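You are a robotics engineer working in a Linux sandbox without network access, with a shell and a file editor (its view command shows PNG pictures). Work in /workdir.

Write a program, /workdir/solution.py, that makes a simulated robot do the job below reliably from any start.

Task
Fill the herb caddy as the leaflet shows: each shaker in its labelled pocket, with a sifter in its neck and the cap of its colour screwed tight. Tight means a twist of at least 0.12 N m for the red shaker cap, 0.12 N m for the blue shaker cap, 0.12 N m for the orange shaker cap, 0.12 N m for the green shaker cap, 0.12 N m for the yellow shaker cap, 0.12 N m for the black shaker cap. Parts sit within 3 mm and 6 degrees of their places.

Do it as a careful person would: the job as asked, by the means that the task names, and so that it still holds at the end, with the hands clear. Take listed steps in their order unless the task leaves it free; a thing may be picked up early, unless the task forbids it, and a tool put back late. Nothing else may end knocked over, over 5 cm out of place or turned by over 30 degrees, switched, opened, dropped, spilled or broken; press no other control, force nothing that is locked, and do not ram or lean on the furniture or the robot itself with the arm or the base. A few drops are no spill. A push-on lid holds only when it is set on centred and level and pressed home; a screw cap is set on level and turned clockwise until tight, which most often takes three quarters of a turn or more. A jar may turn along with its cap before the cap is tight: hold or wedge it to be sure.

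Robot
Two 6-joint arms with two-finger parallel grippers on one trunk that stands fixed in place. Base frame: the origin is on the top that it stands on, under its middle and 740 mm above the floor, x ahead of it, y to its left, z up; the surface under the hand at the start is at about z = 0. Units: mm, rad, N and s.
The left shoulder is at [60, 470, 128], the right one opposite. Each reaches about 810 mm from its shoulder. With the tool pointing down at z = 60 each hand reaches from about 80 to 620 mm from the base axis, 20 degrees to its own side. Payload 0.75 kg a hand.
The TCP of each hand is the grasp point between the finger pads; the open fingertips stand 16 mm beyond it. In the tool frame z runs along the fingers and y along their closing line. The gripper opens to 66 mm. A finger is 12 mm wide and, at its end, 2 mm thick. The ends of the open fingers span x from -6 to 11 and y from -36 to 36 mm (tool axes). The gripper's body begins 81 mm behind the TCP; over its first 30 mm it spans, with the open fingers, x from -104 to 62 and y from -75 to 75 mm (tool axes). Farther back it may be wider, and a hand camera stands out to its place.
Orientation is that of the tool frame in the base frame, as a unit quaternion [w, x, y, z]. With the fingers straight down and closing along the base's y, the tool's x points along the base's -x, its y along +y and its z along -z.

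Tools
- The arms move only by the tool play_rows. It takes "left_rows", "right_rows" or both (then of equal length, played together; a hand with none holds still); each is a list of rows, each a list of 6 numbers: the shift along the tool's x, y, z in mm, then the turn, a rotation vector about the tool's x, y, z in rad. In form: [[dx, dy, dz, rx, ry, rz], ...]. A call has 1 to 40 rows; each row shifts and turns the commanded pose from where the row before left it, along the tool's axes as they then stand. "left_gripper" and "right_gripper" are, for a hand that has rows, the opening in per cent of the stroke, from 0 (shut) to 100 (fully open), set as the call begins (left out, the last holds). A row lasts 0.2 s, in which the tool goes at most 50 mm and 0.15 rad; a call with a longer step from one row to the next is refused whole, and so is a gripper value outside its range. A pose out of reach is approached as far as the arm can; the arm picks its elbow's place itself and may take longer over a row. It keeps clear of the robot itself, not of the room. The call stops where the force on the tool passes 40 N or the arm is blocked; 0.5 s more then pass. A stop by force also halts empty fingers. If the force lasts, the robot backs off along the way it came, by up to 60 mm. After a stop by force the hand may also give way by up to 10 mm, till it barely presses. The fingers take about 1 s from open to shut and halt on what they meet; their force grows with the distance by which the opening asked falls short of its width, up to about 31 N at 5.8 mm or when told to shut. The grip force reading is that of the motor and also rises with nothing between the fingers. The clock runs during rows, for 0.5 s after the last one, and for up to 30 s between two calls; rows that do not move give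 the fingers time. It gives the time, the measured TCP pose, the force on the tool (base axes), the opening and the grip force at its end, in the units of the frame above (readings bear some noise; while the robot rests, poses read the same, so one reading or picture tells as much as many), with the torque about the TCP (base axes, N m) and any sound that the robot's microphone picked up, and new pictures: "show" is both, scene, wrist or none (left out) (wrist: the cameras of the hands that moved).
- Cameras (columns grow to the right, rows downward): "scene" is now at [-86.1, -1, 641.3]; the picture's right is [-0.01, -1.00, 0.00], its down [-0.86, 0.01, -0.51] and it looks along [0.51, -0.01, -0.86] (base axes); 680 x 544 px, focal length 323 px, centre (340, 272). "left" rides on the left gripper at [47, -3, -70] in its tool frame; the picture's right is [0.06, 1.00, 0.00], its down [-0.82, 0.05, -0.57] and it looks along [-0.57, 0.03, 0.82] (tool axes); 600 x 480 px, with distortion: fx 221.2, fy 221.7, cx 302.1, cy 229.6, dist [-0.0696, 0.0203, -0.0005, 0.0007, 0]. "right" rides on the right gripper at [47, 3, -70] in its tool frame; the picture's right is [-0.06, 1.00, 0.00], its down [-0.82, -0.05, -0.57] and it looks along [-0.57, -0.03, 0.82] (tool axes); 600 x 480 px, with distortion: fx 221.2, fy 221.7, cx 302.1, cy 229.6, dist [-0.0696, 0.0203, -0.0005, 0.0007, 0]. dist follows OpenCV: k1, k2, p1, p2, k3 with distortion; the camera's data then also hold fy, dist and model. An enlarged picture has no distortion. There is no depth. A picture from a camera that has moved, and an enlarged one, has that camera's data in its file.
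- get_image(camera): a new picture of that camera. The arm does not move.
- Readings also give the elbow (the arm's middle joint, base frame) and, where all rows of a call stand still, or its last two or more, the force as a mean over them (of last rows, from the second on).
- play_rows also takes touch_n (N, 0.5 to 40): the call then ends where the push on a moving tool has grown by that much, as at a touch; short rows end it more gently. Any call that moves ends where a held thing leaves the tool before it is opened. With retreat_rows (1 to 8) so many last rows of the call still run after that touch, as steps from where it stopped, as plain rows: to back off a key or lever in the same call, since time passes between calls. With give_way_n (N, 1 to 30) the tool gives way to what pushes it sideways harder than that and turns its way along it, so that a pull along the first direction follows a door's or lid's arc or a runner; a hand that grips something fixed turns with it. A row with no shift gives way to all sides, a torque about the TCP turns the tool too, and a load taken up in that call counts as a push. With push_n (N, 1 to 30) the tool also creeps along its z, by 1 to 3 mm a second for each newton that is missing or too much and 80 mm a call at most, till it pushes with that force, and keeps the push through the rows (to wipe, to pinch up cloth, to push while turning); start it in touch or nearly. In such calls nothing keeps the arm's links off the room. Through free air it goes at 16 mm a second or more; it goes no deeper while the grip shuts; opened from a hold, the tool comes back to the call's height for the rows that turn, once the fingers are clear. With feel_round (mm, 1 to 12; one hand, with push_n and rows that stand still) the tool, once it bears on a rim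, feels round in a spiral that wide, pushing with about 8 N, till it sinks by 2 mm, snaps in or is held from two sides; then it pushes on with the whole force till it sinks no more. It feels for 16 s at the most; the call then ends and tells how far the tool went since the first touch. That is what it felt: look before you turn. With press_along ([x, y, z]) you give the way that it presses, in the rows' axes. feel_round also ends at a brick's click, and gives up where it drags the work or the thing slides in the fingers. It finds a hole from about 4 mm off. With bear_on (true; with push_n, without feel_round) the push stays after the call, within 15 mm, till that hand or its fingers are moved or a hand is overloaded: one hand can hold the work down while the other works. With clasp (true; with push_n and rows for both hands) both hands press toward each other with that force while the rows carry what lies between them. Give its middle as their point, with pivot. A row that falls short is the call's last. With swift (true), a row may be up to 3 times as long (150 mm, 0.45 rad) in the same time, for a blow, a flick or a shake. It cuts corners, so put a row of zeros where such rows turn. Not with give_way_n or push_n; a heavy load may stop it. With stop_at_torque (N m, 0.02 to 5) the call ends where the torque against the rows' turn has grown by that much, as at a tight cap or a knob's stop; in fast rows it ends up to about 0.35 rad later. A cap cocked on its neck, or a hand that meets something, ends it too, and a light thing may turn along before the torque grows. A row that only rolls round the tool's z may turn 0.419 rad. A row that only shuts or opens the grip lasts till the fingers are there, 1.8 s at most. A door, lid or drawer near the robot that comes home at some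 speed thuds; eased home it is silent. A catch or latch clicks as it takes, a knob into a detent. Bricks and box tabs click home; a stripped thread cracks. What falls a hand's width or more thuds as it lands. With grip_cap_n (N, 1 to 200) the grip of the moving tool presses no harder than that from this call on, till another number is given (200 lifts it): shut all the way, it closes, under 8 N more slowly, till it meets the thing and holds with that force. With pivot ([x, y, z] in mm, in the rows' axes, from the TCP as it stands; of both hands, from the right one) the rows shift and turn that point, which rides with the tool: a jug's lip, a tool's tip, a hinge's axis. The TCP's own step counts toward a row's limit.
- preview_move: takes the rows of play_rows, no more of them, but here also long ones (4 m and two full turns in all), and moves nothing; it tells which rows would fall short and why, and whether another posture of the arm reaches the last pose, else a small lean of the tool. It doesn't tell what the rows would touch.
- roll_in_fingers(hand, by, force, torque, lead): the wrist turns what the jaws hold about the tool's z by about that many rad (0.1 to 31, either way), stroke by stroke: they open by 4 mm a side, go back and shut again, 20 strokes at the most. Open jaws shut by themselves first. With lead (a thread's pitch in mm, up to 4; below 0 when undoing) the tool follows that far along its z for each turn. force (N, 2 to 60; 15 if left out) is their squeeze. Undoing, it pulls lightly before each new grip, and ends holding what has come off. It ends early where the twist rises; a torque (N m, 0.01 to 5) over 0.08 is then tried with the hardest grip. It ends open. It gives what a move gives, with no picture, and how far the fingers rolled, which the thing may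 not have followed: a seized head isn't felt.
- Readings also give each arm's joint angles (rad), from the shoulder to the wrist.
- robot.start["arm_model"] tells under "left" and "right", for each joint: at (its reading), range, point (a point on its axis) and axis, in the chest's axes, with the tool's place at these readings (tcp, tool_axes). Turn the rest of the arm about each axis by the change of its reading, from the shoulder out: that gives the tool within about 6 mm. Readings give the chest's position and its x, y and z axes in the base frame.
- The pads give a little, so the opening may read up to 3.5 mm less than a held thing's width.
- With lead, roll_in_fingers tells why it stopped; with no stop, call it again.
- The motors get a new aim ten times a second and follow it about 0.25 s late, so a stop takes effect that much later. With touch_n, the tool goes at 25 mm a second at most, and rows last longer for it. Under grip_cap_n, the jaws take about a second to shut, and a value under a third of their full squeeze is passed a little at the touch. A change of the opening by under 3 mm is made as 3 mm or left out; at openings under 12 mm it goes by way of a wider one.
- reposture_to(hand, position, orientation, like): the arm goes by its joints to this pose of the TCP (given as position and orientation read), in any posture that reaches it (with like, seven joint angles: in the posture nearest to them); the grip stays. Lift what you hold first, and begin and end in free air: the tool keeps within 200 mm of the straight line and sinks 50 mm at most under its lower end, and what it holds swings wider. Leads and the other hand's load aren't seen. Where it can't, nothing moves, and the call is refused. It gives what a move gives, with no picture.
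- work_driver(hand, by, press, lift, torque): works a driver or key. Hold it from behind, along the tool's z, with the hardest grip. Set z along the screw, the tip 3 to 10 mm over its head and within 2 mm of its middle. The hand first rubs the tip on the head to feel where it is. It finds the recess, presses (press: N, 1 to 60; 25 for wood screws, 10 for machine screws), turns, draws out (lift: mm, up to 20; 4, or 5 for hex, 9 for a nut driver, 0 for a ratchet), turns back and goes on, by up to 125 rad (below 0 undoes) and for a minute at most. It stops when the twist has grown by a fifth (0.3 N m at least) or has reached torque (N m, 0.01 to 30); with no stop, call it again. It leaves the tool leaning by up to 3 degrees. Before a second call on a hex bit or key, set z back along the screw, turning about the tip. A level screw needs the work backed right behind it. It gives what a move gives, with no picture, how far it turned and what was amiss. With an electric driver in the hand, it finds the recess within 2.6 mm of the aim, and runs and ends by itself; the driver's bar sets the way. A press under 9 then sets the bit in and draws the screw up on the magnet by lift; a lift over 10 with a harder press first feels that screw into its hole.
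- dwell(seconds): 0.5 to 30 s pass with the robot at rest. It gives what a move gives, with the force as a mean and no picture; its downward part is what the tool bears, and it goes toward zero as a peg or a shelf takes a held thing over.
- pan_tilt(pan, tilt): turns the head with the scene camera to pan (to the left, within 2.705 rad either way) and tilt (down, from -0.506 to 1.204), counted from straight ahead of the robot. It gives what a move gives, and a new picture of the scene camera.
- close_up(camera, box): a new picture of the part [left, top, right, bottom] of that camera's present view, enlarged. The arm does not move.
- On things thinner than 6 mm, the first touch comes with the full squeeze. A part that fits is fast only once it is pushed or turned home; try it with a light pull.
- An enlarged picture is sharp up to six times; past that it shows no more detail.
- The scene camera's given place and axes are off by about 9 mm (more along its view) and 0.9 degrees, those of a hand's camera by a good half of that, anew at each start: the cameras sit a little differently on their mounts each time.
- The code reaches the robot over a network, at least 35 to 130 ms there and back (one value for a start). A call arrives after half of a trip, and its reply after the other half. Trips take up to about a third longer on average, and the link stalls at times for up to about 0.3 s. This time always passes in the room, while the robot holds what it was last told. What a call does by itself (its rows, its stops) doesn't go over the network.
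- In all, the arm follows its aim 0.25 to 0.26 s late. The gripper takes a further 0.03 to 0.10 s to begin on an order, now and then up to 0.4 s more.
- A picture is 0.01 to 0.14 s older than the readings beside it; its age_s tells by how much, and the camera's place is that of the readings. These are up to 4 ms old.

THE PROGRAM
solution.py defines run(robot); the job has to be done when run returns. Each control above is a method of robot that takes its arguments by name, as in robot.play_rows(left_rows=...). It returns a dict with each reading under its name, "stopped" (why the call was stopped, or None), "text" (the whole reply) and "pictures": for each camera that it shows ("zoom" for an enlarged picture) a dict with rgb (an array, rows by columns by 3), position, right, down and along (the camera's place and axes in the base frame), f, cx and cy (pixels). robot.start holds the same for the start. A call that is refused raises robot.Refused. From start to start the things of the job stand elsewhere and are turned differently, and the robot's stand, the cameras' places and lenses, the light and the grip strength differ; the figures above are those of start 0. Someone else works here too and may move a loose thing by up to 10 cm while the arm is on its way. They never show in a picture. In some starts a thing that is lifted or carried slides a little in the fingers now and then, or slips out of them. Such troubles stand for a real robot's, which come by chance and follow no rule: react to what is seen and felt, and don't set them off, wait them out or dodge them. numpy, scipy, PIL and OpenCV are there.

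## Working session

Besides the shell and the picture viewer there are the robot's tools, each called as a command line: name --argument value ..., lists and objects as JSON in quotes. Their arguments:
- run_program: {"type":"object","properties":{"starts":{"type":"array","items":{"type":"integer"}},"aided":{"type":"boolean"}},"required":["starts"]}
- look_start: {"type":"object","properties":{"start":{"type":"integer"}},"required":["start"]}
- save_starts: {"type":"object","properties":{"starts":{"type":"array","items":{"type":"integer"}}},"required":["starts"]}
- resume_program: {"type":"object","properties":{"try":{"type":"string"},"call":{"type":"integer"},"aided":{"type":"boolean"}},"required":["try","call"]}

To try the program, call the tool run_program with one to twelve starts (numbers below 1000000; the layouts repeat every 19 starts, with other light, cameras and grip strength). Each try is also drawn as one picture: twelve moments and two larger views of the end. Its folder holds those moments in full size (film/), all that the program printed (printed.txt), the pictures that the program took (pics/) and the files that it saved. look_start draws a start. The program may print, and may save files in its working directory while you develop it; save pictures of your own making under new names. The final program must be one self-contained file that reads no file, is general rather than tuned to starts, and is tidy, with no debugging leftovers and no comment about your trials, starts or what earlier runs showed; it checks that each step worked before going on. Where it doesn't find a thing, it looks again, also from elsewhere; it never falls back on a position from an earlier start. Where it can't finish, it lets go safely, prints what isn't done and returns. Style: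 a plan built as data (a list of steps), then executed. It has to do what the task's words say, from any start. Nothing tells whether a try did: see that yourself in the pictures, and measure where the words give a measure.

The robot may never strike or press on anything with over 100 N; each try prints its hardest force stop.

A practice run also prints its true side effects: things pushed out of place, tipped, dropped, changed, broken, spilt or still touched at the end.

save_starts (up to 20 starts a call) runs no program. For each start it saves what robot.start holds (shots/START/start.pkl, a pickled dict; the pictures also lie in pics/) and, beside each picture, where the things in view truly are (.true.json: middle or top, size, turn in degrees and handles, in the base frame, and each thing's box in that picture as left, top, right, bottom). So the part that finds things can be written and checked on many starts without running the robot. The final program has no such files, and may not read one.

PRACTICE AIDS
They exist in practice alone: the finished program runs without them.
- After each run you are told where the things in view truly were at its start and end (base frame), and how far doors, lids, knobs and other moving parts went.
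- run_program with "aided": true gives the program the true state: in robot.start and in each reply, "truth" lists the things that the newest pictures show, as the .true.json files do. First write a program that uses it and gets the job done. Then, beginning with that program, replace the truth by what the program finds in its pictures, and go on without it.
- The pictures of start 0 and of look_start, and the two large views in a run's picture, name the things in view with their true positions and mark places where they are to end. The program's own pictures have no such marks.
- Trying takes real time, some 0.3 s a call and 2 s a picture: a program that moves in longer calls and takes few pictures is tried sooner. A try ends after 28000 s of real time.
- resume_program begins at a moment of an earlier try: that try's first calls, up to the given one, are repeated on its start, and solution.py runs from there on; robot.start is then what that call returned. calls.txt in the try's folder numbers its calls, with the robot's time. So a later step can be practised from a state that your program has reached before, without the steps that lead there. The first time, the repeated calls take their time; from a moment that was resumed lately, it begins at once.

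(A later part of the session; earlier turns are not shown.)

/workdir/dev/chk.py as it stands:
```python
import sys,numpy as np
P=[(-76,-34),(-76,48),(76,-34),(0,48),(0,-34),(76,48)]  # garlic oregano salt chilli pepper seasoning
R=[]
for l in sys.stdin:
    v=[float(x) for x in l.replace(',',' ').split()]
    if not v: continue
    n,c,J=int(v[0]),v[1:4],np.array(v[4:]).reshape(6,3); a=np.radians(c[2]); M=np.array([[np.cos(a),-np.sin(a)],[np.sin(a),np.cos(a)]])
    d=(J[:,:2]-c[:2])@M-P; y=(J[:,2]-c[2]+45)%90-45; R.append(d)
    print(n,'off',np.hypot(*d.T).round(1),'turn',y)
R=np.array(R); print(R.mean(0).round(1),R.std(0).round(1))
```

run_program --starts '[400,401,402,403,404,405,406,407,408,409,410,411]'

```text
start 400: the program ran to its end; ended at 1529 s after 1022 calls; force stops 0; side effects: none; picture: runs/070_start400/film.png
truly, at the start (base frame, mm): bamboo herb caddy middle [362.0, 15.0, 17.0], turned -90.0 degrees; garlic shaker middle [400.0, 389.0, 41.0], turned -94.0 degrees; white sifter middle [254.0, 387.0, 11.0], turned -89.0 degrees; oregano shaker middle [400.0, 317.0, 41.0], turned -85.0 degrees; white sifter middle [254.0, 315.0, 11.0], turned -89.0 degrees; salt shaker middle [401.0, 245.0, 41.0], turned -81.0 degrees; white sifter middle [255.0, 243.0, 11.0], turned -89.0 degrees; chilli shaker middle [394.0, -178.0, 41.0], turned -95.0 degrees; white sifter middle [248.0, -178.0, 11.0], turned -90.0 degrees; pepper shaker middle [394.0, -250.0, 41.0], turned -86.0 degrees; white sifter middle [263.0, -292.0, 11.0], turned -21.0 degrees; seasoning shaker middle [394.0, -322.0, 41.0], turned -82.0 degrees; white sifter middle [172.0, -279.0, 7.0], turned -27.0 degrees; red shaker cap middle [327.0, 388.0, 15.0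], turned -89.0 degrees; blue shaker cap middle [327.0, 316.0, 15.0], turned -89.0 degrees; orange shaker cap middle [328.0, 244.0, 15.0], turned -89.0 degrees
truly, at the end (base frame, mm): bamboo herb caddy middle [350.0, 33.0, 17.0], turned -89.0 degrees; garlic shaker middle [316.0, 108.0, 49.0], turned 0.0 degrees; oregano shaker middle [398.0, 110.0, 49.0], turned 91.0 degrees; salt shaker middle [319.0, -44.0, 49.0], turned 1.0 degrees; chilli shaker middle [400.0, 33.0, 49.0], turned -89.0 degrees; pepper shaker middle [318.0, 33.0, 49.0], turned 1.0 degrees; seasoning shaker middle [402.0, -42.0, 49.0], turned -179.0 degrees; red shaker cap middle [400.0, 33.0, 86.0], turned -81.0 degrees; blue shaker cap middle [319.0, -44.0, 86.0], turned -150.0 degrees; orange shaker cap middle [402.0, -42.0, 86.0], turned 165.0 degrees; green shaker cap middle [398.0, 110.0, 86.0], turned -118.0 degrees; yellow shaker cap middle [316.0, 108.0, 86.0], turned -33.0 degrees; black shaker cap middle [318.0, 33.0, 86.0], turned -48.0 degrees; first steel tray middle [326.0, 316.0, 6.0], turned -89.0 degrees; letter r block middle [294.0, 555.0, 13.0], turned -176.0 degrees; second steel tray middle [320.0, -250.0, 6.0], turned -90.0 degrees
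The caddy is filled.

start 401: the program ran to its end; ended at 1368 s after 964 calls; force stops 0; side effects: none; picture: runs/070_start401/film.png
truly, at the start (base frame, mm): bamboo herb caddy middle [331.0, -21.0, 17.0], turned 95.0 degrees; garlic shaker middle [394.0, 333.0, 41.0], turned -91.0 degrees; white sifter middle [248.0, 324.0, 11.0], turned -86.0 degrees; oregano shaker middle [398.0, 262.0, 41.0], turned -82.0 degrees; white sifter middle [252.0, 253.0, 11.0], turned -86.0 degrees; salt shaker middle [403.0, 190.0, 41.0], turned -78.0 degrees; white sifter middle [257.0, 181.0, 11.0], turned -86.0 degrees; chilli shaker middle [400.0, -230.0, 41.0], turned -96.0 degrees; white sifter middle [254.0, -229.0, 11.0], turned -91.0 degrees; pepper shaker middle [400.0, -302.0, 41.0], turned -87.0 degrees; white sifter middle [109.0, -336.0, 7.0], turned -40.0 degrees; seasoning shaker middle [399.0, -374.0, 41.0], turned -83.0 degrees; white sifter middle [179.0, -395.0, 7.0], turned -80.0 degrees; red shaker cap middle [321.0, 329.0, 15.0], turned -86.0 degrees; blue shaker cap middle [325.0, 257.0, 15.0], turned -86.0 degrees; orange shaker cap middle [330.0, 185.0, 15.0], turned -86.0 degrees
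truly, at the end (base frame, mm): bamboo herb caddy middle [331.0, -21.0, 17.0], turned 95.0 degrees; garlic shaker middle [369.0, -94.0, 49.0], turned 5.0 degrees; white sifter middle [369.0, -93.0, 87.0], turned 120.0 degrees; oregano shaker middle [287.0, -100.0, 49.0], turned -175.0 degrees; salt shaker middle [356.0, 57.0, 49.0], turned 5.0 degrees; chilli shaker middle [281.0, -25.0, 49.0], turned -85.0 degrees; pepper shaker middle [363.0, -18.0, 49.0], turned 5.0 degrees; seasoning shaker middle [274.0, 51.0, 49.0], turned 95.0 degrees; white sifter middle [363.0, -18.0, 87.0], turned -44.0 degrees; red shaker cap middle [281.0, -25.0, 86.0], turned -144.0 degrees; blue shaker cap middle [356.0, 57.0, 86.0], turned -119.0 degrees; orange shaker cap middle [274.0, 51.0, 86.0], turned -139.0 degrees; green shaker cap middle [287.0, -100.0, 86.0], turned -94.0 degrees; yellow shaker cap middle [369.0, -94.0, 86.0], turned -98.0 degrees; black shaker cap middle [363.0, -18.0, 86.0], turned -94.0 degrees; letter r block middle [294.0, 505.0, 13.0], turned -176.0 degrees
put a sifter in the black shaker: something is in the way to the sifter
The caddy is filled.

start 402: the program ran to its end; ended at 1556 s after 993 calls; force stops 0; side effects: none; picture: runs/070_start402/film.png
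truly, at the start (base frame, mm): bamboo herb caddy middle [359.0, -83.0, 17.0], turned 158.0 degrees; garlic shaker middle [456.0, 301.0, 41.0], turned -95.0 degrees; white sifter middle [310.0, 302.0, 11.0], turned -90.0 degrees; oregano shaker middle [456.0, 229.0, 41.0], turned -86.0 degrees; white sifter middle [310.0, 230.0, 11.0], turned -90.0 degrees; salt shaker middle [455.0, 157.0, 41.0], turned -82.0 degrees; white sifter middle [309.0, 158.0, 11.0], turned -90.0 degrees; chilli shaker middle [456.0, -284.0, 41.0], turned -97.0 degrees; white sifter middle [310.0, -280.0, 11.0], turned -92.0 degrees; pepper shaker middle [454.0, -356.0, 41.0], turned -88.0 degrees; white sifter middle [308.0, -352.0, 11.0], turned -92.0 degrees; seasoning shaker middle [452.0, -427.0, 41.0], turned -84.0 degrees; white sifter middle [210.0, -376.0, 7.0], turned -145.0 degrees; red shaker cap middle [383.0, 302.0, 15.0], turned -90.0 degrees; blue shaker cap middle [383.0, 230.0, 15.0], turned -90.0 degrees; orange shaker cap middle [382.0, 158.0, 15.0], turned -90.0 degrees
truly, at the end (base frame, mm): bamboo herb caddy middle [359.0, -82.0, 17.0], turned 158.0 degrees; garlic shaker middle [441.0, -80.0, 49.0], turned 159.0 degrees; white sifter middle [442.0, -80.0, 87.0], turned -119.0 degrees; oregano shaker middle [412.0, -157.0, 49.0], turned 158.0 degrees; white sifter middle [371.0, -53.0, 87.0], turned -119.0 degrees; salt shaker middle [300.0, -25.0, 49.0], turned 67.0 degrees; chilli shaker middle [341.0, -129.0, 49.0], turned 159.0 degrees; pepper shaker middle [371.0, -53.0, 49.0], turned 158.0 degrees; seasoning shaker middle [270.0, -101.0, 49.0], turned -23.0 degrees; red shaker cap middle [341.0, -129.0, 86.0], turned -130.0 degrees; blue shaker cap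 middle [300.0, -25.0, 86.0], turned -129.0 degrees; orange shaker cap middle [270.0, -101.0, 86.0], turned -95.0 degrees; green shaker cap middle [412.0, -157.0, 86.0], turned -110.0 degrees; yellow shaker cap middle [441.0, -80.0, 86.0], turned -85.0 degrees; black shaker cap middle [371.0, -53.0, 86.0], turned -52.0 degrees; letter p block middle [282.0, 483.0, 13.0], turned -98.0 degrees
stand the blue shaker in its pocket: the part has slipped from the fingers
stand the blue shaker in its pocket: the part has slipped from the fingers
The caddy is filled.

start 403: the program ran to its end; ended at 1456 s after 971 calls; force stops 0; side effects: none; picture: runs/070_start403/film.png
truly, at the start (base frame, mm): bamboo herb caddy middle [327.0, 12.0, 17.0], turned -92.0 degrees; garlic shaker middle [379.0, 395.0, 41.0], turned -89.0 degrees; white sifter middle [234.0, 379.0, 11.0], turned -84.0 degrees; oregano shaker middle [387.0, 323.0, 41.0], turned -80.0 degrees; white sifter middle [242.0, 307.0, 11.0], turned -84.0 degrees; salt shaker middle [395.0, 252.0, 41.0], turned -76.0 degrees; white sifter middle [250.0, 236.0, 11.0], turned -84.0 degrees; chilli shaker middle [402.0, -183.0, 41.0], turned -95.0 degrees; white sifter middle [256.0, -183.0, 11.0], turned -90.0 degrees; pepper shaker middle [402.0, -255.0, 41.0], turned -86.0 degrees; white sifter middle [243.0, -354.0, 11.0], turned 24.0 degrees; seasoning shaker middle [401.0, -327.0, 41.0], turned -82.0 degrees; white sifter middle [89.0, -263.0, 7.0], turned 50.0 degrees; red shaker cap middle [307.0, 387.0, 15.0], turned -84.0 degrees; blue shaker cap middle [315.0, 315.0, 15.0], turned -84.0 degrees; orange shaker cap middle [323.0, 244.0, 15.0], turned -84.0 degrees
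truly, at the end (base frame, mm): bamboo herb caddy middle [327.0, 12.0, 17.0], turned -93.0 degrees; garlic shaker middle [298.0, 89.0, 49.0], turned -3.0 degrees; oregano shaker middle [380.0, 86.0, 49.0], turned 88.0 degrees; salt shaker middle [291.0, -63.0, 49.0], turned -3.0 degrees; chilli shaker middle [377.0, 9.0, 49.0], turned -93.0 degrees; pepper shaker middle [295.0, 14.0, 49.0], turned -93.0 degrees; seasoning shaker middle [373.0, -67.0, 49.0], turned 178.0 degrees; red shaker cap middle [377.0, 9.0, 86.0], turned -167.0 degrees; blue shaker cap middle [291.0, -63.0, 86.0], turned 131.0 degrees; orange shaker cap middle [373.0, -67.0, 86.0], turned 136.0 degrees; green shaker cap middle [380.0, 86.0, 86.0], turned -4.0 degrees; yellow shaker cap middle [298.0, 89.0, 86.0], turned -55.0 degrees; black shaker cap middle [295.0, 14.0, 86.0], turned -106.0 degrees; first steel tray middle [314.0, 315.0, 6.0], turned -84.0 degrees; letter r block middle [294.0, 555.0, 13.0], turned -176.0 degrees; second steel tray middle [327.0, -255.0, 6.0], turned -90.0 degrees
The caddy is filled.

start 404: the program ran to its end; ended at 1606 s after 1022 calls; force stops 0; side effects: none; picture: runs/070_start404/film.png
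truly, at the start (base frame, mm): bamboo herb caddy middle [301.0, 33.0, 17.0], turned -64.0 degrees; garlic shaker middle [394.0, 394.0, 41.0], turned -94.0 degrees; white sifter middle [248.0, 391.0, 11.0], turned -89.0 degrees; oregano shaker middle [395.0, 322.0, 41.0], turned -85.0 degrees; white sifter middle [249.0, 319.0, 11.0], turned -89.0 degrees; salt shaker middle [397.0, 250.0, 41.0], turned -81.0 degrees; white sifter middle [251.0, 247.0, 11.0], turned -89.0 degrees; chilli shaker middle [394.0, -178.0, 41.0], turned -95.0 degrees; white sifter middle [248.0, -178.0, 11.0], turned -90.0 degrees; pepper shaker middle [394.0, -250.0, 41.0], turned -86.0 degrees; white sifter middle [180.0, -339.0, 9.0], turned -90.0 degrees; seasoning shaker middle [394.0, -322.0, 41.0], turned -82.0 degrees; white sifter middle [254.0, -285.0, 11.0], turned 100.0 degrees; red shaker cap middle [321.0, 393.0, 15.0], turned -89.0 degrees; blue shaker cap middle [322.0, 321.0, 15.0], turned -89.0 degrees; orange shaker cap middle [324.0, 249.0, 15.0], turned -89.0 degrees
truly, at the end (base frame, mm): bamboo herb caddy middle [285.0, 19.0, 17.0], turned -63.0 degrees; garlic shaker middle [222.0, 73.0, 49.0], turned -153.0 degrees; oregano shaker middle [295.0, 109.0, 49.0], turned -62.0 degrees; salt shaker middle [292.0, -64.0, 49.0], turned 27.0 degrees; chilli shaker middle [330.0, 41.0, 49.0], turned -63.0 degrees; pepper shaker middle [257.0, 4.0, 49.0], turned 27.0 degrees; seasoning shaker middle [363.0, -26.0, 49.0], turned -153.0 degrees; red shaker cap middle [330.0, 41.0, 86.0], turned -123.0 degrees; blue shaker cap middle [292.0, -64.0, 86.0], turned 171.0 degrees; orange shaker cap middle [363.0, -26.0, 86.0], turned -167.0 degrees; green shaker cap middle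 [295.0, 109.0, 86.0], turned -125.0 degrees; yellow shaker cap middle [222.0, 73.0, 86.0], turned 16.0 degrees; black shaker cap middle [257.0, 4.0, 86.0], turned -124.0 degrees; first steel tray middle [321.0, 321.0, 6.0], turned -89.0 degrees; letter r block middle [294.0, 555.0, 13.0], turned -176.0 degrees; second steel tray middle [319.0, -251.0, 6.0], turned -90.0 degrees
stand the green shaker in its pocket: the part has slipped from the fingers
put a sifter in the black shaker: the part has slipped from the fingers
The caddy is filled.

start 405: the program ran to its end; ended at 1509 s after 959 calls; force stops 0; side effects: none; picture: runs/070_start405/film.png
truly, at the start (base frame, mm): bamboo herb caddy middle [352.0, -29.0, 17.0], turned 178.0 degrees; garlic shaker middle [431.0, 326.0, 41.0], turned -92.0 degrees; white sifter middle [285.0, 317.0, 11.0], turned -87.0 degrees; oregano shaker middle [435.0, 254.0, 41.0], turned -83.0 degrees; white sifter middle [289.0, 245.0, 11.0], turned -87.0 degrees; salt shaker middle [439.0, 182.0, 41.0], turned -79.0 degrees; white sifter middle [294.0, 173.0, 11.0], turned -87.0 degrees; chilli shaker middle [449.0, -226.0, 41.0], turned -93.0 degrees; white sifter middle [303.0, -232.0, 11.0], turned -88.0 degrees; pepper shaker middle [452.0, -298.0, 41.0], turned -84.0 degrees; white sifter middle [306.0, -303.0, 11.0], turned -88.0 degrees; seasoning shaker middle [454.0, -370.0, 41.0], turned -80.0 degrees; white sifter middle [288.0, -362.0, 11.0], turned 40.0 degrees; red shaker cap middle [358.0, 321.0, 15.0], turned -87.0 degrees; blue shaker cap middle [362.0, 249.0, 15.0], turned -87.0 degrees; orange shaker cap middle [367.0, 178.0, 15.0], turned -87.0 degrees
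truly, at the end (base frame, mm): bamboo herb caddy middle [311.0, 17.0, 17.0], turned 178.0 degrees; garlic shaker middle [388.0, 45.0, 49.0], turned -2.0 degrees; oregano shaker middle [385.0, -37.0, 49.0], turned 177.0 degrees; salt shaker middle [236.0, 52.0, 49.0], turned 177.0 degrees; chilli shaker middle [309.0, -33.0, 49.0], turned 177.0 degrees; pepper shaker middle [312.0, 50.0, 49.0], turned -3.0 degrees; seasoning shaker middle [232.0, -30.0, 49.0], turned -3.0 degrees; red shaker cap middle [309.0, -33.0, 86.0], turned 18.0 degrees; blue shaker cap middle [236.0, 52.0, 86.0], turned -173.0 degrees; orange shaker cap middle [232.0, -30.0, 86.0], turned -143.0 degrees; green shaker cap middle [385.0, -37.0, 86.0], turned -87.0 degrees; yellow shaker cap middle [388.0, 45.0, 86.0], turned -40.0 degrees; black shaker cap middle [312.0, 50.0, 86.0], turned -67.0 degrees; letter r block middle [344.0, 505.0, 13.0], turned -176.0 degrees; letter p block middle [282.0, 533.0, 13.0], turned -98.0 degrees; second steel tray middle [378.0, -301.0, 6.0], turned -88.0 degrees
The caddy is filled.

start 406: the program ran to its end; ended at 1463 s after 961 calls; force stops 0; side effects: none; picture: runs/070_start406/film.png
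truly, at the start (base frame, mm): bamboo herb caddy middle [303.0, 30.0, 17.0], turned 170.0 degrees; garlic shaker middle [387.0, 385.0, 41.0], turned -90.0 degrees; white sifter middle [241.0, 373.0, 11.0], turned -85.0 degrees; oregano shaker middle [393.0, 313.0, 41.0], turned -81.0 degrees; white sifter middle [247.0, 301.0, 11.0], turned -85.0 degrees; salt shaker middle [399.0, 241.0, 41.0], turned -77.0 degrees; white sifter middle [253.0, 229.0, 11.0], turned -85.0 degrees; chilli shaker middle [394.0, -178.0, 41.0], turned -95.0 degrees; white sifter middle [248.0, -178.0, 11.0], turned -90.0 degrees; pepper shaker middle [394.0, -250.0, 41.0], turned -86.0 degrees; white sifter middle [175.0, -257.0, 7.0], turned 8.0 degrees; seasoning shaker middle [394.0, -322.0, 41.0], turned -82.0 degrees; white sifter middle [221.0, -324.0, 11.0], turned -134.0 degrees; red shaker cap middle [314.0, 379.0, 15.0], turned -85.0 degrees; blue shaker cap middle [320.0, 307.0, 15.0], turned -85.0 degrees; orange shaker cap middle [326.0, 235.0, 15.0], turned -85.0 degrees
truly, at the end (base frame, mm): bamboo herb caddy middle [303.0, 30.0, 17.0], turned 170.0 degrees; garlic shaker middle [383.0, 49.0, 49.0], turned -100.0 degrees; oregano shaker middle [370.0, -32.0, 49.0], turned 170.0 degrees; salt shaker middle [234.0, 75.0, 49.0], turned 80.0 degrees; chilli shaker middle [294.0, -19.0, 49.0], turned 170.0 degrees; pepper shaker middle [308.0, 62.0, 49.0], turned -10.0 degrees; seasoning shaker middle [219.0, -6.0, 49.0], turned -10.0 degrees; red shaker cap middle [294.0, -19.0, 86.0], turned -172.0 degrees; blue shaker cap middle [234.0, 75.0, 86.0], turned -141.0 degrees; orange shaker cap middle [219.0, -6.0, 86.0], turned -132.0 degrees; green shaker cap middle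 [370.0, -32.0, 86.0], turned -94.0 degrees; yellow shaker cap middle [383.0, 49.0, 86.0], turned 51.0 degrees; black shaker cap middle [308.0, 62.0, 86.0], turned -55.0 degrees; first steel tray middle [319.0, 307.0, 6.0], turned -85.0 degrees; letter r block middle [294.0, 555.0, 13.0], turned -176.0 degrees; second steel tray middle [320.0, -250.0, 6.0], turned -90.0 degrees
stand the black shaker in its pocket: the shaker does not sit well in the fingers
The caddy is filled.

start 407: the program ran to its end; ended at 1564 s after 940 calls; force stops 0; side effects: none; picture: runs/070_start407/film.png
truly, at the start (base frame, mm): bamboo herb caddy middle [294.0, 54.0, 17.0], turned 86.0 degrees; garlic shaker middle [388.0, 394.0, 41.0], turned -94.0 degrees; white sifter middle [242.0, 392.0, 11.0], turned -89.0 degrees; oregano shaker middle [390.0, 322.0, 41.0], turned -85.0 degrees; white sifter middle [244.0, 320.0, 11.0], turned -89.0 degrees; salt shaker middle [391.0, 250.0, 41.0], turned -81.0 degrees; white sifter middle [245.0, 248.0, 11.0], turned -89.0 degrees; chilli shaker middle [394.0, -178.0, 41.0], turned -95.0 degrees; white sifter middle [248.0, -178.0, 11.0], turned -90.0 degrees; pepper shaker middle [394.0, -250.0, 41.0], turned -86.0 degrees; white sifter middle [163.0, -232.0, 7.0], turned -20.0 degrees; seasoning shaker middle [394.0, -322.0, 41.0], turned -82.0 degrees; white sifter middle [93.0, -306.0, 7.0], turned -126.0 degrees; red shaker cap middle [315.0, 393.0, 15.0], turned -89.0 degrees; blue shaker cap middle [317.0, 321.0, 15.0], turned -89.0 degrees; orange shaker cap middle [318.0, 249.0, 15.0], turned -89.0 degrees
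truly, at the end (base frame, mm): bamboo herb caddy middle [294.0, 53.0, 17.0], turned 86.0 degrees; garlic shaker middle [321.0, -25.0, 49.0], turned 176.0 degrees; oregano shaker middle [239.0, -20.0, 49.0], turned -94.0 degrees; salt shaker middle [331.0, 127.0, 49.0], turned -94.0 degrees; chilli shaker middle [244.0, 57.0, 49.0], turned -94.0 degrees; pepper shaker middle [326.0, 51.0, 49.0], turned 86.0 degrees; seasoning shaker middle [249.0, 132.0, 49.0], turned 86.0 degrees; white sifter middle [321.0, -25.0, 87.0], turned 105.0 degrees; red shaker cap middle [244.0, 57.0, 86.0], turned -109.0 degrees; blue shaker cap middle [331.0, 127.0, 86.0], turned -168.0 degrees; orange shaker cap middle [249.0, 132.0, 86.0], turned 178.0 degrees; green shaker cap middle [239.0, -20.0, 86.0], turned -58.0 degrees; yellow shaker cap middle [321.0, -25.0, 86.0], turned -93.0 degrees; black shaker cap middle [326.0, 51.0, 86.0], turned -42.0 degrees; first steel tray middle [316.0, 321.0, 6.0], turned -89.0 degrees; letter r block middle [294.0, 555.0, 13.0], turned -176.0 degrees
stand the blue shaker in its pocket: the shaker does not sit in its place
stand the black shaker in its pocket: the part has slipped from the fingers
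The caddy is filled.

start 408: the program ran to its end; ended at 1412 s after 969 calls; force stops 0; side effects: none; picture: runs/070_start408/film.png
truly, at the start (base frame, mm): bamboo herb caddy middle [323.0, -7.0, 17.0], turned 180.0 degrees; garlic shaker middle [405.0, 384.0, 41.0], turned -95.0 degrees; white sifter middle [259.0, 385.0, 11.0], turned -90.0 degrees; oregano shaker middle [405.0, 312.0, 41.0], turned -86.0 degrees; white sifter middle [259.0, 313.0, 11.0], turned -90.0 degrees; salt shaker middle [405.0, 240.0, 41.0], turned -82.0 degrees; white sifter middle [259.0, 241.0, 11.0], turned -90.0 degrees; chilli shaker middle [394.0, -178.0, 41.0], turned -95.0 degrees; white sifter middle [248.0, -178.0, 11.0], turned -90.0 degrees; pepper shaker middle [394.0, -250.0, 41.0], turned -86.0 degrees; white sifter middle [255.0, -313.0, 11.0], turned -167.0 degrees; seasoning shaker middle [394.0, -322.0, 41.0], turned -82.0 degrees; white sifter middle [97.0, -298.0, 7.0], turned 28.0 degrees; red shaker cap middle [332.0, 385.0, 15.0], turned -90.0 degrees; blue shaker cap middle [332.0, 313.0, 15.0], turned -90.0 degrees; orange shaker cap middle [332.0, 241.0, 15.0], turned -90.0 degrees
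truly, at the end (base frame, mm): bamboo herb caddy middle [296.0, 13.0, 17.0], turned 180.0 degrees; garlic shaker middle [372.0, 45.0, 49.0], turned -90.0 degrees; oregano shaker middle [371.0, -38.0, 49.0], turned 180.0 degrees; salt shaker middle [221.0, 45.0, 49.0], turned -90.0 degrees; chilli shaker middle [296.0, -37.0, 49.0], turned 179.0 degrees; pepper shaker middle [296.0, 45.0, 49.0], turned 0.0 degrees; seasoning shaker middle [221.0, -38.0, 49.0], turned 0.0 degrees; red shaker cap middle [296.0, -37.0, 86.0], turned 28.0 degrees; blue shaker cap middle [221.0, 45.0, 86.0], turned -173.0 degrees; orange shaker cap middle [221.0, -38.0, 86.0], turned -149.0 degrees; green shaker cap middle [371.0, -38.0, 86.0], turned -91.0 degrees; yellow shaker cap middle [372.0, 45.0, 86.0], turned 94.0 degrees; black shaker cap middle [296.0, 45.0, 86.0], turned 88.0 degrees; first steel tray middle [331.0, 313.0, 6.0], turned -90.0 degrees; letter r block middle [294.0, 555.0, 13.0], turned -176.0 degrees; second steel tray middle [320.0, -250.0, 6.0], turned -90.0 degrees
The caddy is filled.

start 409: the program ran to its end; ended at 1612 s after 1014 calls; force stops 0; side effects: none; picture: runs/070_start409/film.png
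truly, at the start (base frame, mm): bamboo herb caddy middle [298.0, 36.0, 17.0], turned -7.0 degrees; garlic shaker middle [395.0, 361.0, 41.0], turned -96.0 degrees; white sifter middle [249.0, 363.0, 11.0], turned -91.0 degrees; oregano shaker middle [393.0, 289.0, 41.0], turned -87.0 degrees; white sifter middle [247.0, 291.0, 11.0], turned -91.0 degrees; salt shaker middle [392.0, 217.0, 41.0], turned -83.0 degrees; white sifter middle [246.0, 219.0, 11.0], turned -91.0 degrees; chilli shaker middle [400.0, -167.0, 41.0], turned -94.0 degrees; white sifter middle [254.0, -170.0, 11.0], turned -89.0 degrees; pepper shaker middle [402.0, -239.0, 41.0], turned -85.0 degrees; white sifter middle [118.0, -243.0, 7.0], turned 15.0 degrees; seasoning shaker middle [403.0, -311.0, 41.0], turned -81.0 degrees; white sifter middle [170.0, -346.0, 7.0], turned 83.0 degrees; red shaker cap middle [322.0, 362.0, 15.0], turned -91.0 degrees; blue shaker cap middle [320.0, 290.0, 15.0], turned -91.0 degrees; orange shaker cap middle [319.0, 218.0, 15.0], turned -91.0 degrees
truly, at the end (base frame, mm): bamboo herb caddy middle [279.0, 19.0, 17.0], turned -7.0 degrees; garlic shaker middle [199.0, -3.0, 49.0], turned 83.0 degrees; oregano shaker middle [210.0, 78.0, 49.0], turned 173.0 degrees; salt shaker middle [351.0, -22.0, 49.0], turned 173.0 degrees; chilli shaker middle [285.0, 68.0, 49.0], turned -7.0 degrees; white sifter middle [351.0, -22.0, 87.0], turned 165.0 degrees; pepper shaker middle [276.0, -12.0, 49.0], turned -97.0 degrees; white sifter middle [275.0, -13.0, 87.0], turned -164.0 degrees; seasoning shaker middle [360.0, 59.0, 49.0], turned -7.0 degrees; white sifter middle [200.0, -3.0, 87.0], turned -119.0 degrees; red shaker cap middle [285.0, 68.0,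 86.0], turned -167.0 degrees; blue shaker cap middle [351.0, -22.0, 86.0], turned -156.0 degrees; orange shaker cap middle [360.0, 59.0, 86.0], turned -124.0 degrees; green shaker cap middle [210.0, 78.0, 86.0], turned -118.0 degrees; yellow shaker cap middle [199.0, -3.0, 86.0], turned -84.0 degrees; black shaker cap middle [276.0, -12.0, 86.0], turned -97.0 degrees
stand the blue shaker in its pocket: the part has slipped from the fingers
screw the red cap tight: the part has gone from under the hand
The caddy is filled.

start 410: the program ran to its end; ended at 1489 s after 957 calls; force stops 0; side effects: none; picture: runs/070_start410/film.png
truly, at the start (base frame, mm): bamboo herb caddy middle [348.0, 35.0, 17.0], turned -78.0 degrees; garlic shaker middle [398.0, 382.0, 41.0], turned -98.0 degrees; white sifter middle [253.0, 390.0, 11.0], turned -93.0 degrees; oregano shaker middle [394.0, 310.0, 41.0], turned -89.0 degrees; white sifter middle [249.0, 318.0, 11.0], turned -93.0 degrees; salt shaker middle [391.0, 238.0, 41.0], turned -85.0 degrees; white sifter middle [245.0, 246.0, 11.0], turned -93.0 degrees; chilli shaker middle [394.0, -178.0, 41.0], turned -95.0 degrees; white sifter middle [248.0, -178.0, 11.0], turned -90.0 degrees; pepper shaker middle [394.0, -250.0, 41.0], turned -86.0 degrees; white sifter middle [109.0, -254.0, 7.0], turned 106.0 degrees; seasoning shaker middle [394.0, -322.0, 41.0], turned -82.0 degrees; white sifter middle [213.0, -328.0, 11.0], turned -175.0 degrees; red shaker cap middle [325.0, 386.0, 15.0], turned -93.0 degrees; blue shaker cap middle [322.0, 314.0, 15.0], turned -93.0 degrees; orange shaker cap middle [318.0, 242.0, 15.0], turned -93.0 degrees
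truly, at the end (base frame, mm): bamboo herb caddy middle [328.0, 18.0, 17.0], turned -78.0 degrees; garlic shaker middle [280.0, 86.0, 49.0], turned -167.0 degrees; oregano shaker middle [360.0, 103.0, 49.0], turned 103.0 degrees; salt shaker middle [313.0, -63.0, 49.0], turned -78.0 degrees; chilli shaker middle [377.0, 28.0, 49.0], turned -78.0 degrees; pepper shaker middle [296.0, 11.0, 49.0], turned 13.0 degrees; seasoning shaker middle [394.0, -45.0, 49.0], turned -167.0 degrees; red shaker cap middle [377.0, 28.0, 86.0], turned -162.0 degrees; blue shaker cap middle [313.0, -63.0, 86.0], turned 180.0 degrees; orange shaker cap middle [394.0, -45.0, 86.0], turned 91.0 degrees; green shaker cap middle [360.0, 103.0, 86.0], turned -61.0 degrees; yellow shaker cap middle [280.0, 86.0, 86.0], turned -64.0 degrees; black shaker cap middle [296.0, 11.0, 86.0], turned -79.0 degrees; first steel tray middle [321.0, 314.0, 6.0], turned -93.0 degrees; letter r block middle [294.0, 555.0, 13.0], turned -176.0 degrees; second steel tray middle [320.0, -250.0, 6.0], turned -90.0 degrees
screw the orange cap tight: the part has gone from under the hand
The caddy is filled.

start 411: the program ran to its end; ended at 1394 s after 982 calls; force stops 0; side effects: none; picture: runs/070_start411/film.png
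truly, at the start (base frame, mm): bamboo herb caddy middle [335.0, -14.0, 17.0], turned 28.0 degrees; garlic shaker middle [444.0, 342.0, 41.0], turned -95.0 degrees; white sifter middle [298.0, 342.0, 11.0], turned -90.0 degrees; oregano shaker middle [444.0, 270.0, 41.0], turned -86.0 degrees; white sifter middle [298.0, 270.0, 11.0], turned -90.0 degrees; salt shaker middle [444.0, 198.0, 41.0], turned -82.0 degrees; white sifter middle [298.0, 198.0, 11.0], turned -90.0 degrees; chilli shaker middle [449.0, -229.0, 41.0], turned -96.0 degrees; white sifter middle [303.0, -226.0, 11.0], turned -91.0 degrees; pepper shaker middle [447.0, -301.0, 41.0], turned -87.0 degrees; white sifter middle [273.0, -276.0, 11.0], turned 179.0 degrees; seasoning shaker middle [446.0, -373.0, 41.0], turned -83.0 degrees; white sifter middle [164.0, -288.0, 7.0], turned 176.0 degrees; red shaker cap middle [371.0, 342.0, 15.0], turned -90.0 degrees; blue shaker cap middle [371.0, 270.0, 15.0], turned -90.0 degrees; orange shaker cap middle [371.0, 198.0, 15.0], turned -90.0 degrees
truly, at the end (base frame, mm): bamboo herb caddy middle [312.0, -42.0, 17.0], turned 28.0 degrees; garlic shaker middle [259.0, -105.0, 49.0], turned 27.0 degrees; white sifter middle [259.0, -106.0, 87.0], turned -75.0 degrees; oregano shaker middle [221.0, -33.0, 49.0], turned -152.0 degrees; white sifter middle [327.0, -70.0, 87.0], turned 150.0 degrees; salt shaker middle [393.0, -34.0, 49.0], turned -152.0 degrees; chilli shaker middle [288.0, 2.0, 49.0], turned -152.0 degrees; pepper shaker middle [327.0, -71.0, 49.0], turned 118.0 degrees; white sifter middle [221.0, -33.0, 87.0], turned -31.0 degrees; seasoning shaker middle [355.0, 37.0, 49.0], turned 27.0 degrees; white sifter middle [393.0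, -34.0, 87.0], turned -154.0 degrees; red shaker cap middle [288.0, 2.0, 86.0], turned -144.0 degrees; blue shaker cap middle [393.0, -34.0, 86.0], turned 167.0 degrees; orange shaker cap middle [355.0, 37.0, 86.0], turned -134.0 degrees; green shaker cap middle [221.0, -33.0, 86.0], turned -76.0 degrees; yellow shaker cap middle [259.0, -105.0, 86.0], turned -87.0 degrees
The caddy is filled.
```

```bash
cd /workdir && cmp solution.py /tmp/solution_final1.py && python3 dev/chk.py <<'E'
400 350 33 -89  316 108 0 398 110 91 319 -44 1 400 33 -89 318 33 1 402 -42 -179
401 331 -21 95  369 -94 5 287 -100 -175 356 57 5 281 -25 -85 363 -18 5 274 51 95
402 359 -82 158  441 -80 159 412 -157 158 300 -25 67 341 -129 159 371 -53 158 270 -101 -23
403 327 12 -93  298 89 -3 380 86 88 291 -63 -3 377 9 -93 295 14 -93 373 -67 178
404 285 19 -63  222 73 -153 295 109 -62 292 -64 27 330 41 -63 257 4 27 363 -26 -153
405 311 17 178  388 45 -2 385 -37 177 236 52 177 309 -33 177 312 50 -3 232 -30 -3
406 303 30 170  383 49 -100 370 -32 170 234 75 80 294 -19 170 308 62 -10 219 -6 -10
407 294 53 86  321 -25 176 239 -20 -94 331 127 -94 244 57 -94 326 51 86 249 132 86
408 296 13 180  372 45 -90 371 -38 180 221 45 -90 296 -37 179 296 45 0 221 -38 0
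409 279 19 -7  199 -3 83 210 78 173 351 -22 173 285 68 -7 276 -12 -97 360 59 -7
410 328 18 -78  280 86 -167 360 103 103 313 -63 -78 377 28 -78 296 11 13 394 -45 -167
411 312 -42 28  259 -105 27 221 -33 -152 393 -34 -152 288 2 -152 327 -71 118 355 37 27
E
echo; grep -n -E "best_slide|caddy \[|seek_caddy|^STEP|^[a-z]" runs/063_start310/out.txt | head -24 | cut -c1-200; echo; sed -n 1,22p runs/063_start310/out.txt | cut -c1-200; echo; grep -n -E "best_slide|  caddy \[" runs/062_start310/out.txt
```

```text
400 off [1.4 1.3 1.7 2.2 2.1 2.7] turn [-1.  0.  0.  0.  0.  0.]
401 off [2.5 2.9 2.3 2.2 1.9 2.6] turn [0. 0. 0. 0. 0. 0.]
402 off [1.6 2.1 3.3 2.5 2.6 3. ] turn [ 1.  0. -1.  1.  0. -1.]
403 off [1.2 1.3 2.1 2.1 2.  2.1] turn [0. 1. 0. 0. 0. 1.]
404 off [2.5 1.8 2.8 2.2 2.3 1.2] turn [0. 1. 0. 0. 0. 0.]
405 off [3.3 3.4 1.6 2.1 1.  2.2] turn [ 0. -1. -1. -1. -1. -1.]
406 off [1.5 1.6 1.7 1.9 1.7 2.1] turn [0. 0. 0. 0. 0. 0.]
407 off [1.6 1.9 2.3 2.2 2.  2.4] turn [0. 0. 0. 0. 0. 0.]
408 off [2.  3.2 2.2 2.  2.  3.2] turn [ 0.  0.  0. -1.  0.  0.]
409 off [2.5 2.2 2.1 1.4 3.  1.6] turn [0. 0. 0. 0. 0. 0.]
410 off [1.3 1.1 2.5 2.  1.3 3.5] turn [1. 1. 0. 0. 1. 1.]
411 off [3.3 2.7 3.1 2.2 1.4 1.8] turn [-1.  0.  0.  0.  0. -1.]
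[[ 0.   2. ]
 [-0.1  2. ]
 [ 0.1  2.2]
 [ 0.2  2. ]
 [ 0.1  1.9]
 [-0.1  2.3]] [[0.5 0.8]
 [0.7 0.8]
 [0.6 0.5]
 [0.5 0.2]
 [0.4 0.5]
 [0.7 0.7]]

1:STEP 0 find the caddy and its parts call 0 t 0 real 0
3:  caddy [349.1 -41.9   0. ] y177.9 t0.0 loose 17
4:STEP 1 calibrate the right arm call 8 t 7.4 real 89
5:STEP 2 calibrate the left arm call 32 t 74.5 real 131
6:STEP 3 look for any part that the head did not find call 58 t 118.9 real 162
9:STEP 4 stand the orange shaker in its pocket call 63 t 130.0 real 173
10:    best_slide (array([-21.,  36.,   0.]), np.float64(595.4230266872996), np.float64(554.1323353186169)) #63-63
11:    check_caddy [-0.2 -0.   0.1  0. ] #65-66
12:    check_caddy [ 0.1  0.2  0.  -0. ] #67-68
13:    check_caddy [ 0.5 -1.  -0.3 -0. ] #76-77
20:    check_caddy [-0.2  0.3  0.  -0. ] #95-96
28:STEP 5 stand the red shaker in its pocket call 112 t 200.9 real 237
35:    check_caddy [-0.4  0.1 -0.   0.1] #126-127
44:STEP 6 stand the green shaker in its pocket call 138 t 234.1 real 270
61:    check_caddy [ 0.2 -0.2  0.1 -0.1] #175-176
71:STEP 7 stand the blue shaker in its pocket call 194 t 312.1 real 344
78:    check_caddy [-0.2 -0.2  0.1 -0.1] #210-211
87:STEP 8 stand the black shaker in its pocket call 225 t 362.2 real 392
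104:    check_caddy [ 0.  -0.   0.2  0.1] #266-267
114:STEP 9 stand the yellow shaker in its pocket call 283 t 447.5 real 475
122:stand the yellow shaker in its pocket: the part has slipped from the fingers
131:    check_caddy [-0.2 -0.1 -0.2 -0. ] #319-320
139:STEP 10 put a sifter in the orange shaker call 331 t 507.5 real 540
146:    check_caddy [-0.2  0.   0.3 -0. ] #347-348

STEP 0 find the caddy and its parts call 0 t 0 real 0
    gather ([('cap', 'black')], [('cap', 'black', '[ 381.4 -384.6   14.8]', 0), ('cap', 'black', '[ 368.6 -374.1   30.6]', 94)]) #8-8
  caddy [349.1 -41.9   0. ] y177.9 t0.0 loose 17
STEP 1 calibrate the right arm call 8 t 7.4 real 89
STEP 2 calibrate the left arm call 32 t 74.5 real 131
STEP 3 look for any part that the head did not find call 58 t 118.9 real 162
      see cap black w20 [-2.2  0.2  2.  -0.1  0.   0.5] s1.00 n89 #63
    examine ('[ 379.2 -384.3   16.8]', 'slant 0') #62-63
STEP 4 stand the orange shaker in its pocket call 63 t 130.0 real 173
    best_slide (array([-21.,  36.,   0.]), np.float64(595.4230266872996), np.float64(554.1323353186169)) #63-63
    check_caddy [-0.2 -0.   0.1  0. ] #65-66
    check_caddy [ 0.1  0.2  0.  -0. ] #67-68
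    check_caddy [ 0.5 -1.  -0.3 -0. ] #76-77
      see shaker orange w20 [-0.8 -0.8  2.2 -0.   0.   0.7] s0.72 n78 #80
    examine ('[ 452.8 -381.4   43.2]', 'slant 0') #79-80
      see shaker orange w8 [ 0.2 -0.1  0.3  0.1 -0.1 -0.3] s0.80 n86 #82
      see shaker orange w8 [ 0.1 -0.  -2.   0.1 -0.1 -0.2] s0.86 n70 #91
    check_held [ 2.  -0.1 58.9] y90.2 t0.2 p0 #90-91
    pick ('right', 'shaker', 'orange', '[ 453.4 -380.7    4. ] y10.3 t0.2', 41.4) #77-91
    check_caddy [-0.2  0.3  0.  -0. ] #95-96
      see shaker orange w8 [-0.1 -0.4 -2.  -0.3  0.1 -0.3] s0.79 n64 #97
    check_held [ 1.9  0.4 58.9] y90.3 t0.3 p0 #96-97

3:  caddy [349.1 -41.9   0. ] y177.9 t0.0 loose 18
8:    best_slide (array([-21., -36.,   0.]), np.float64(595.808445057929), np.float64(554.4761678505339)) #58-58
```

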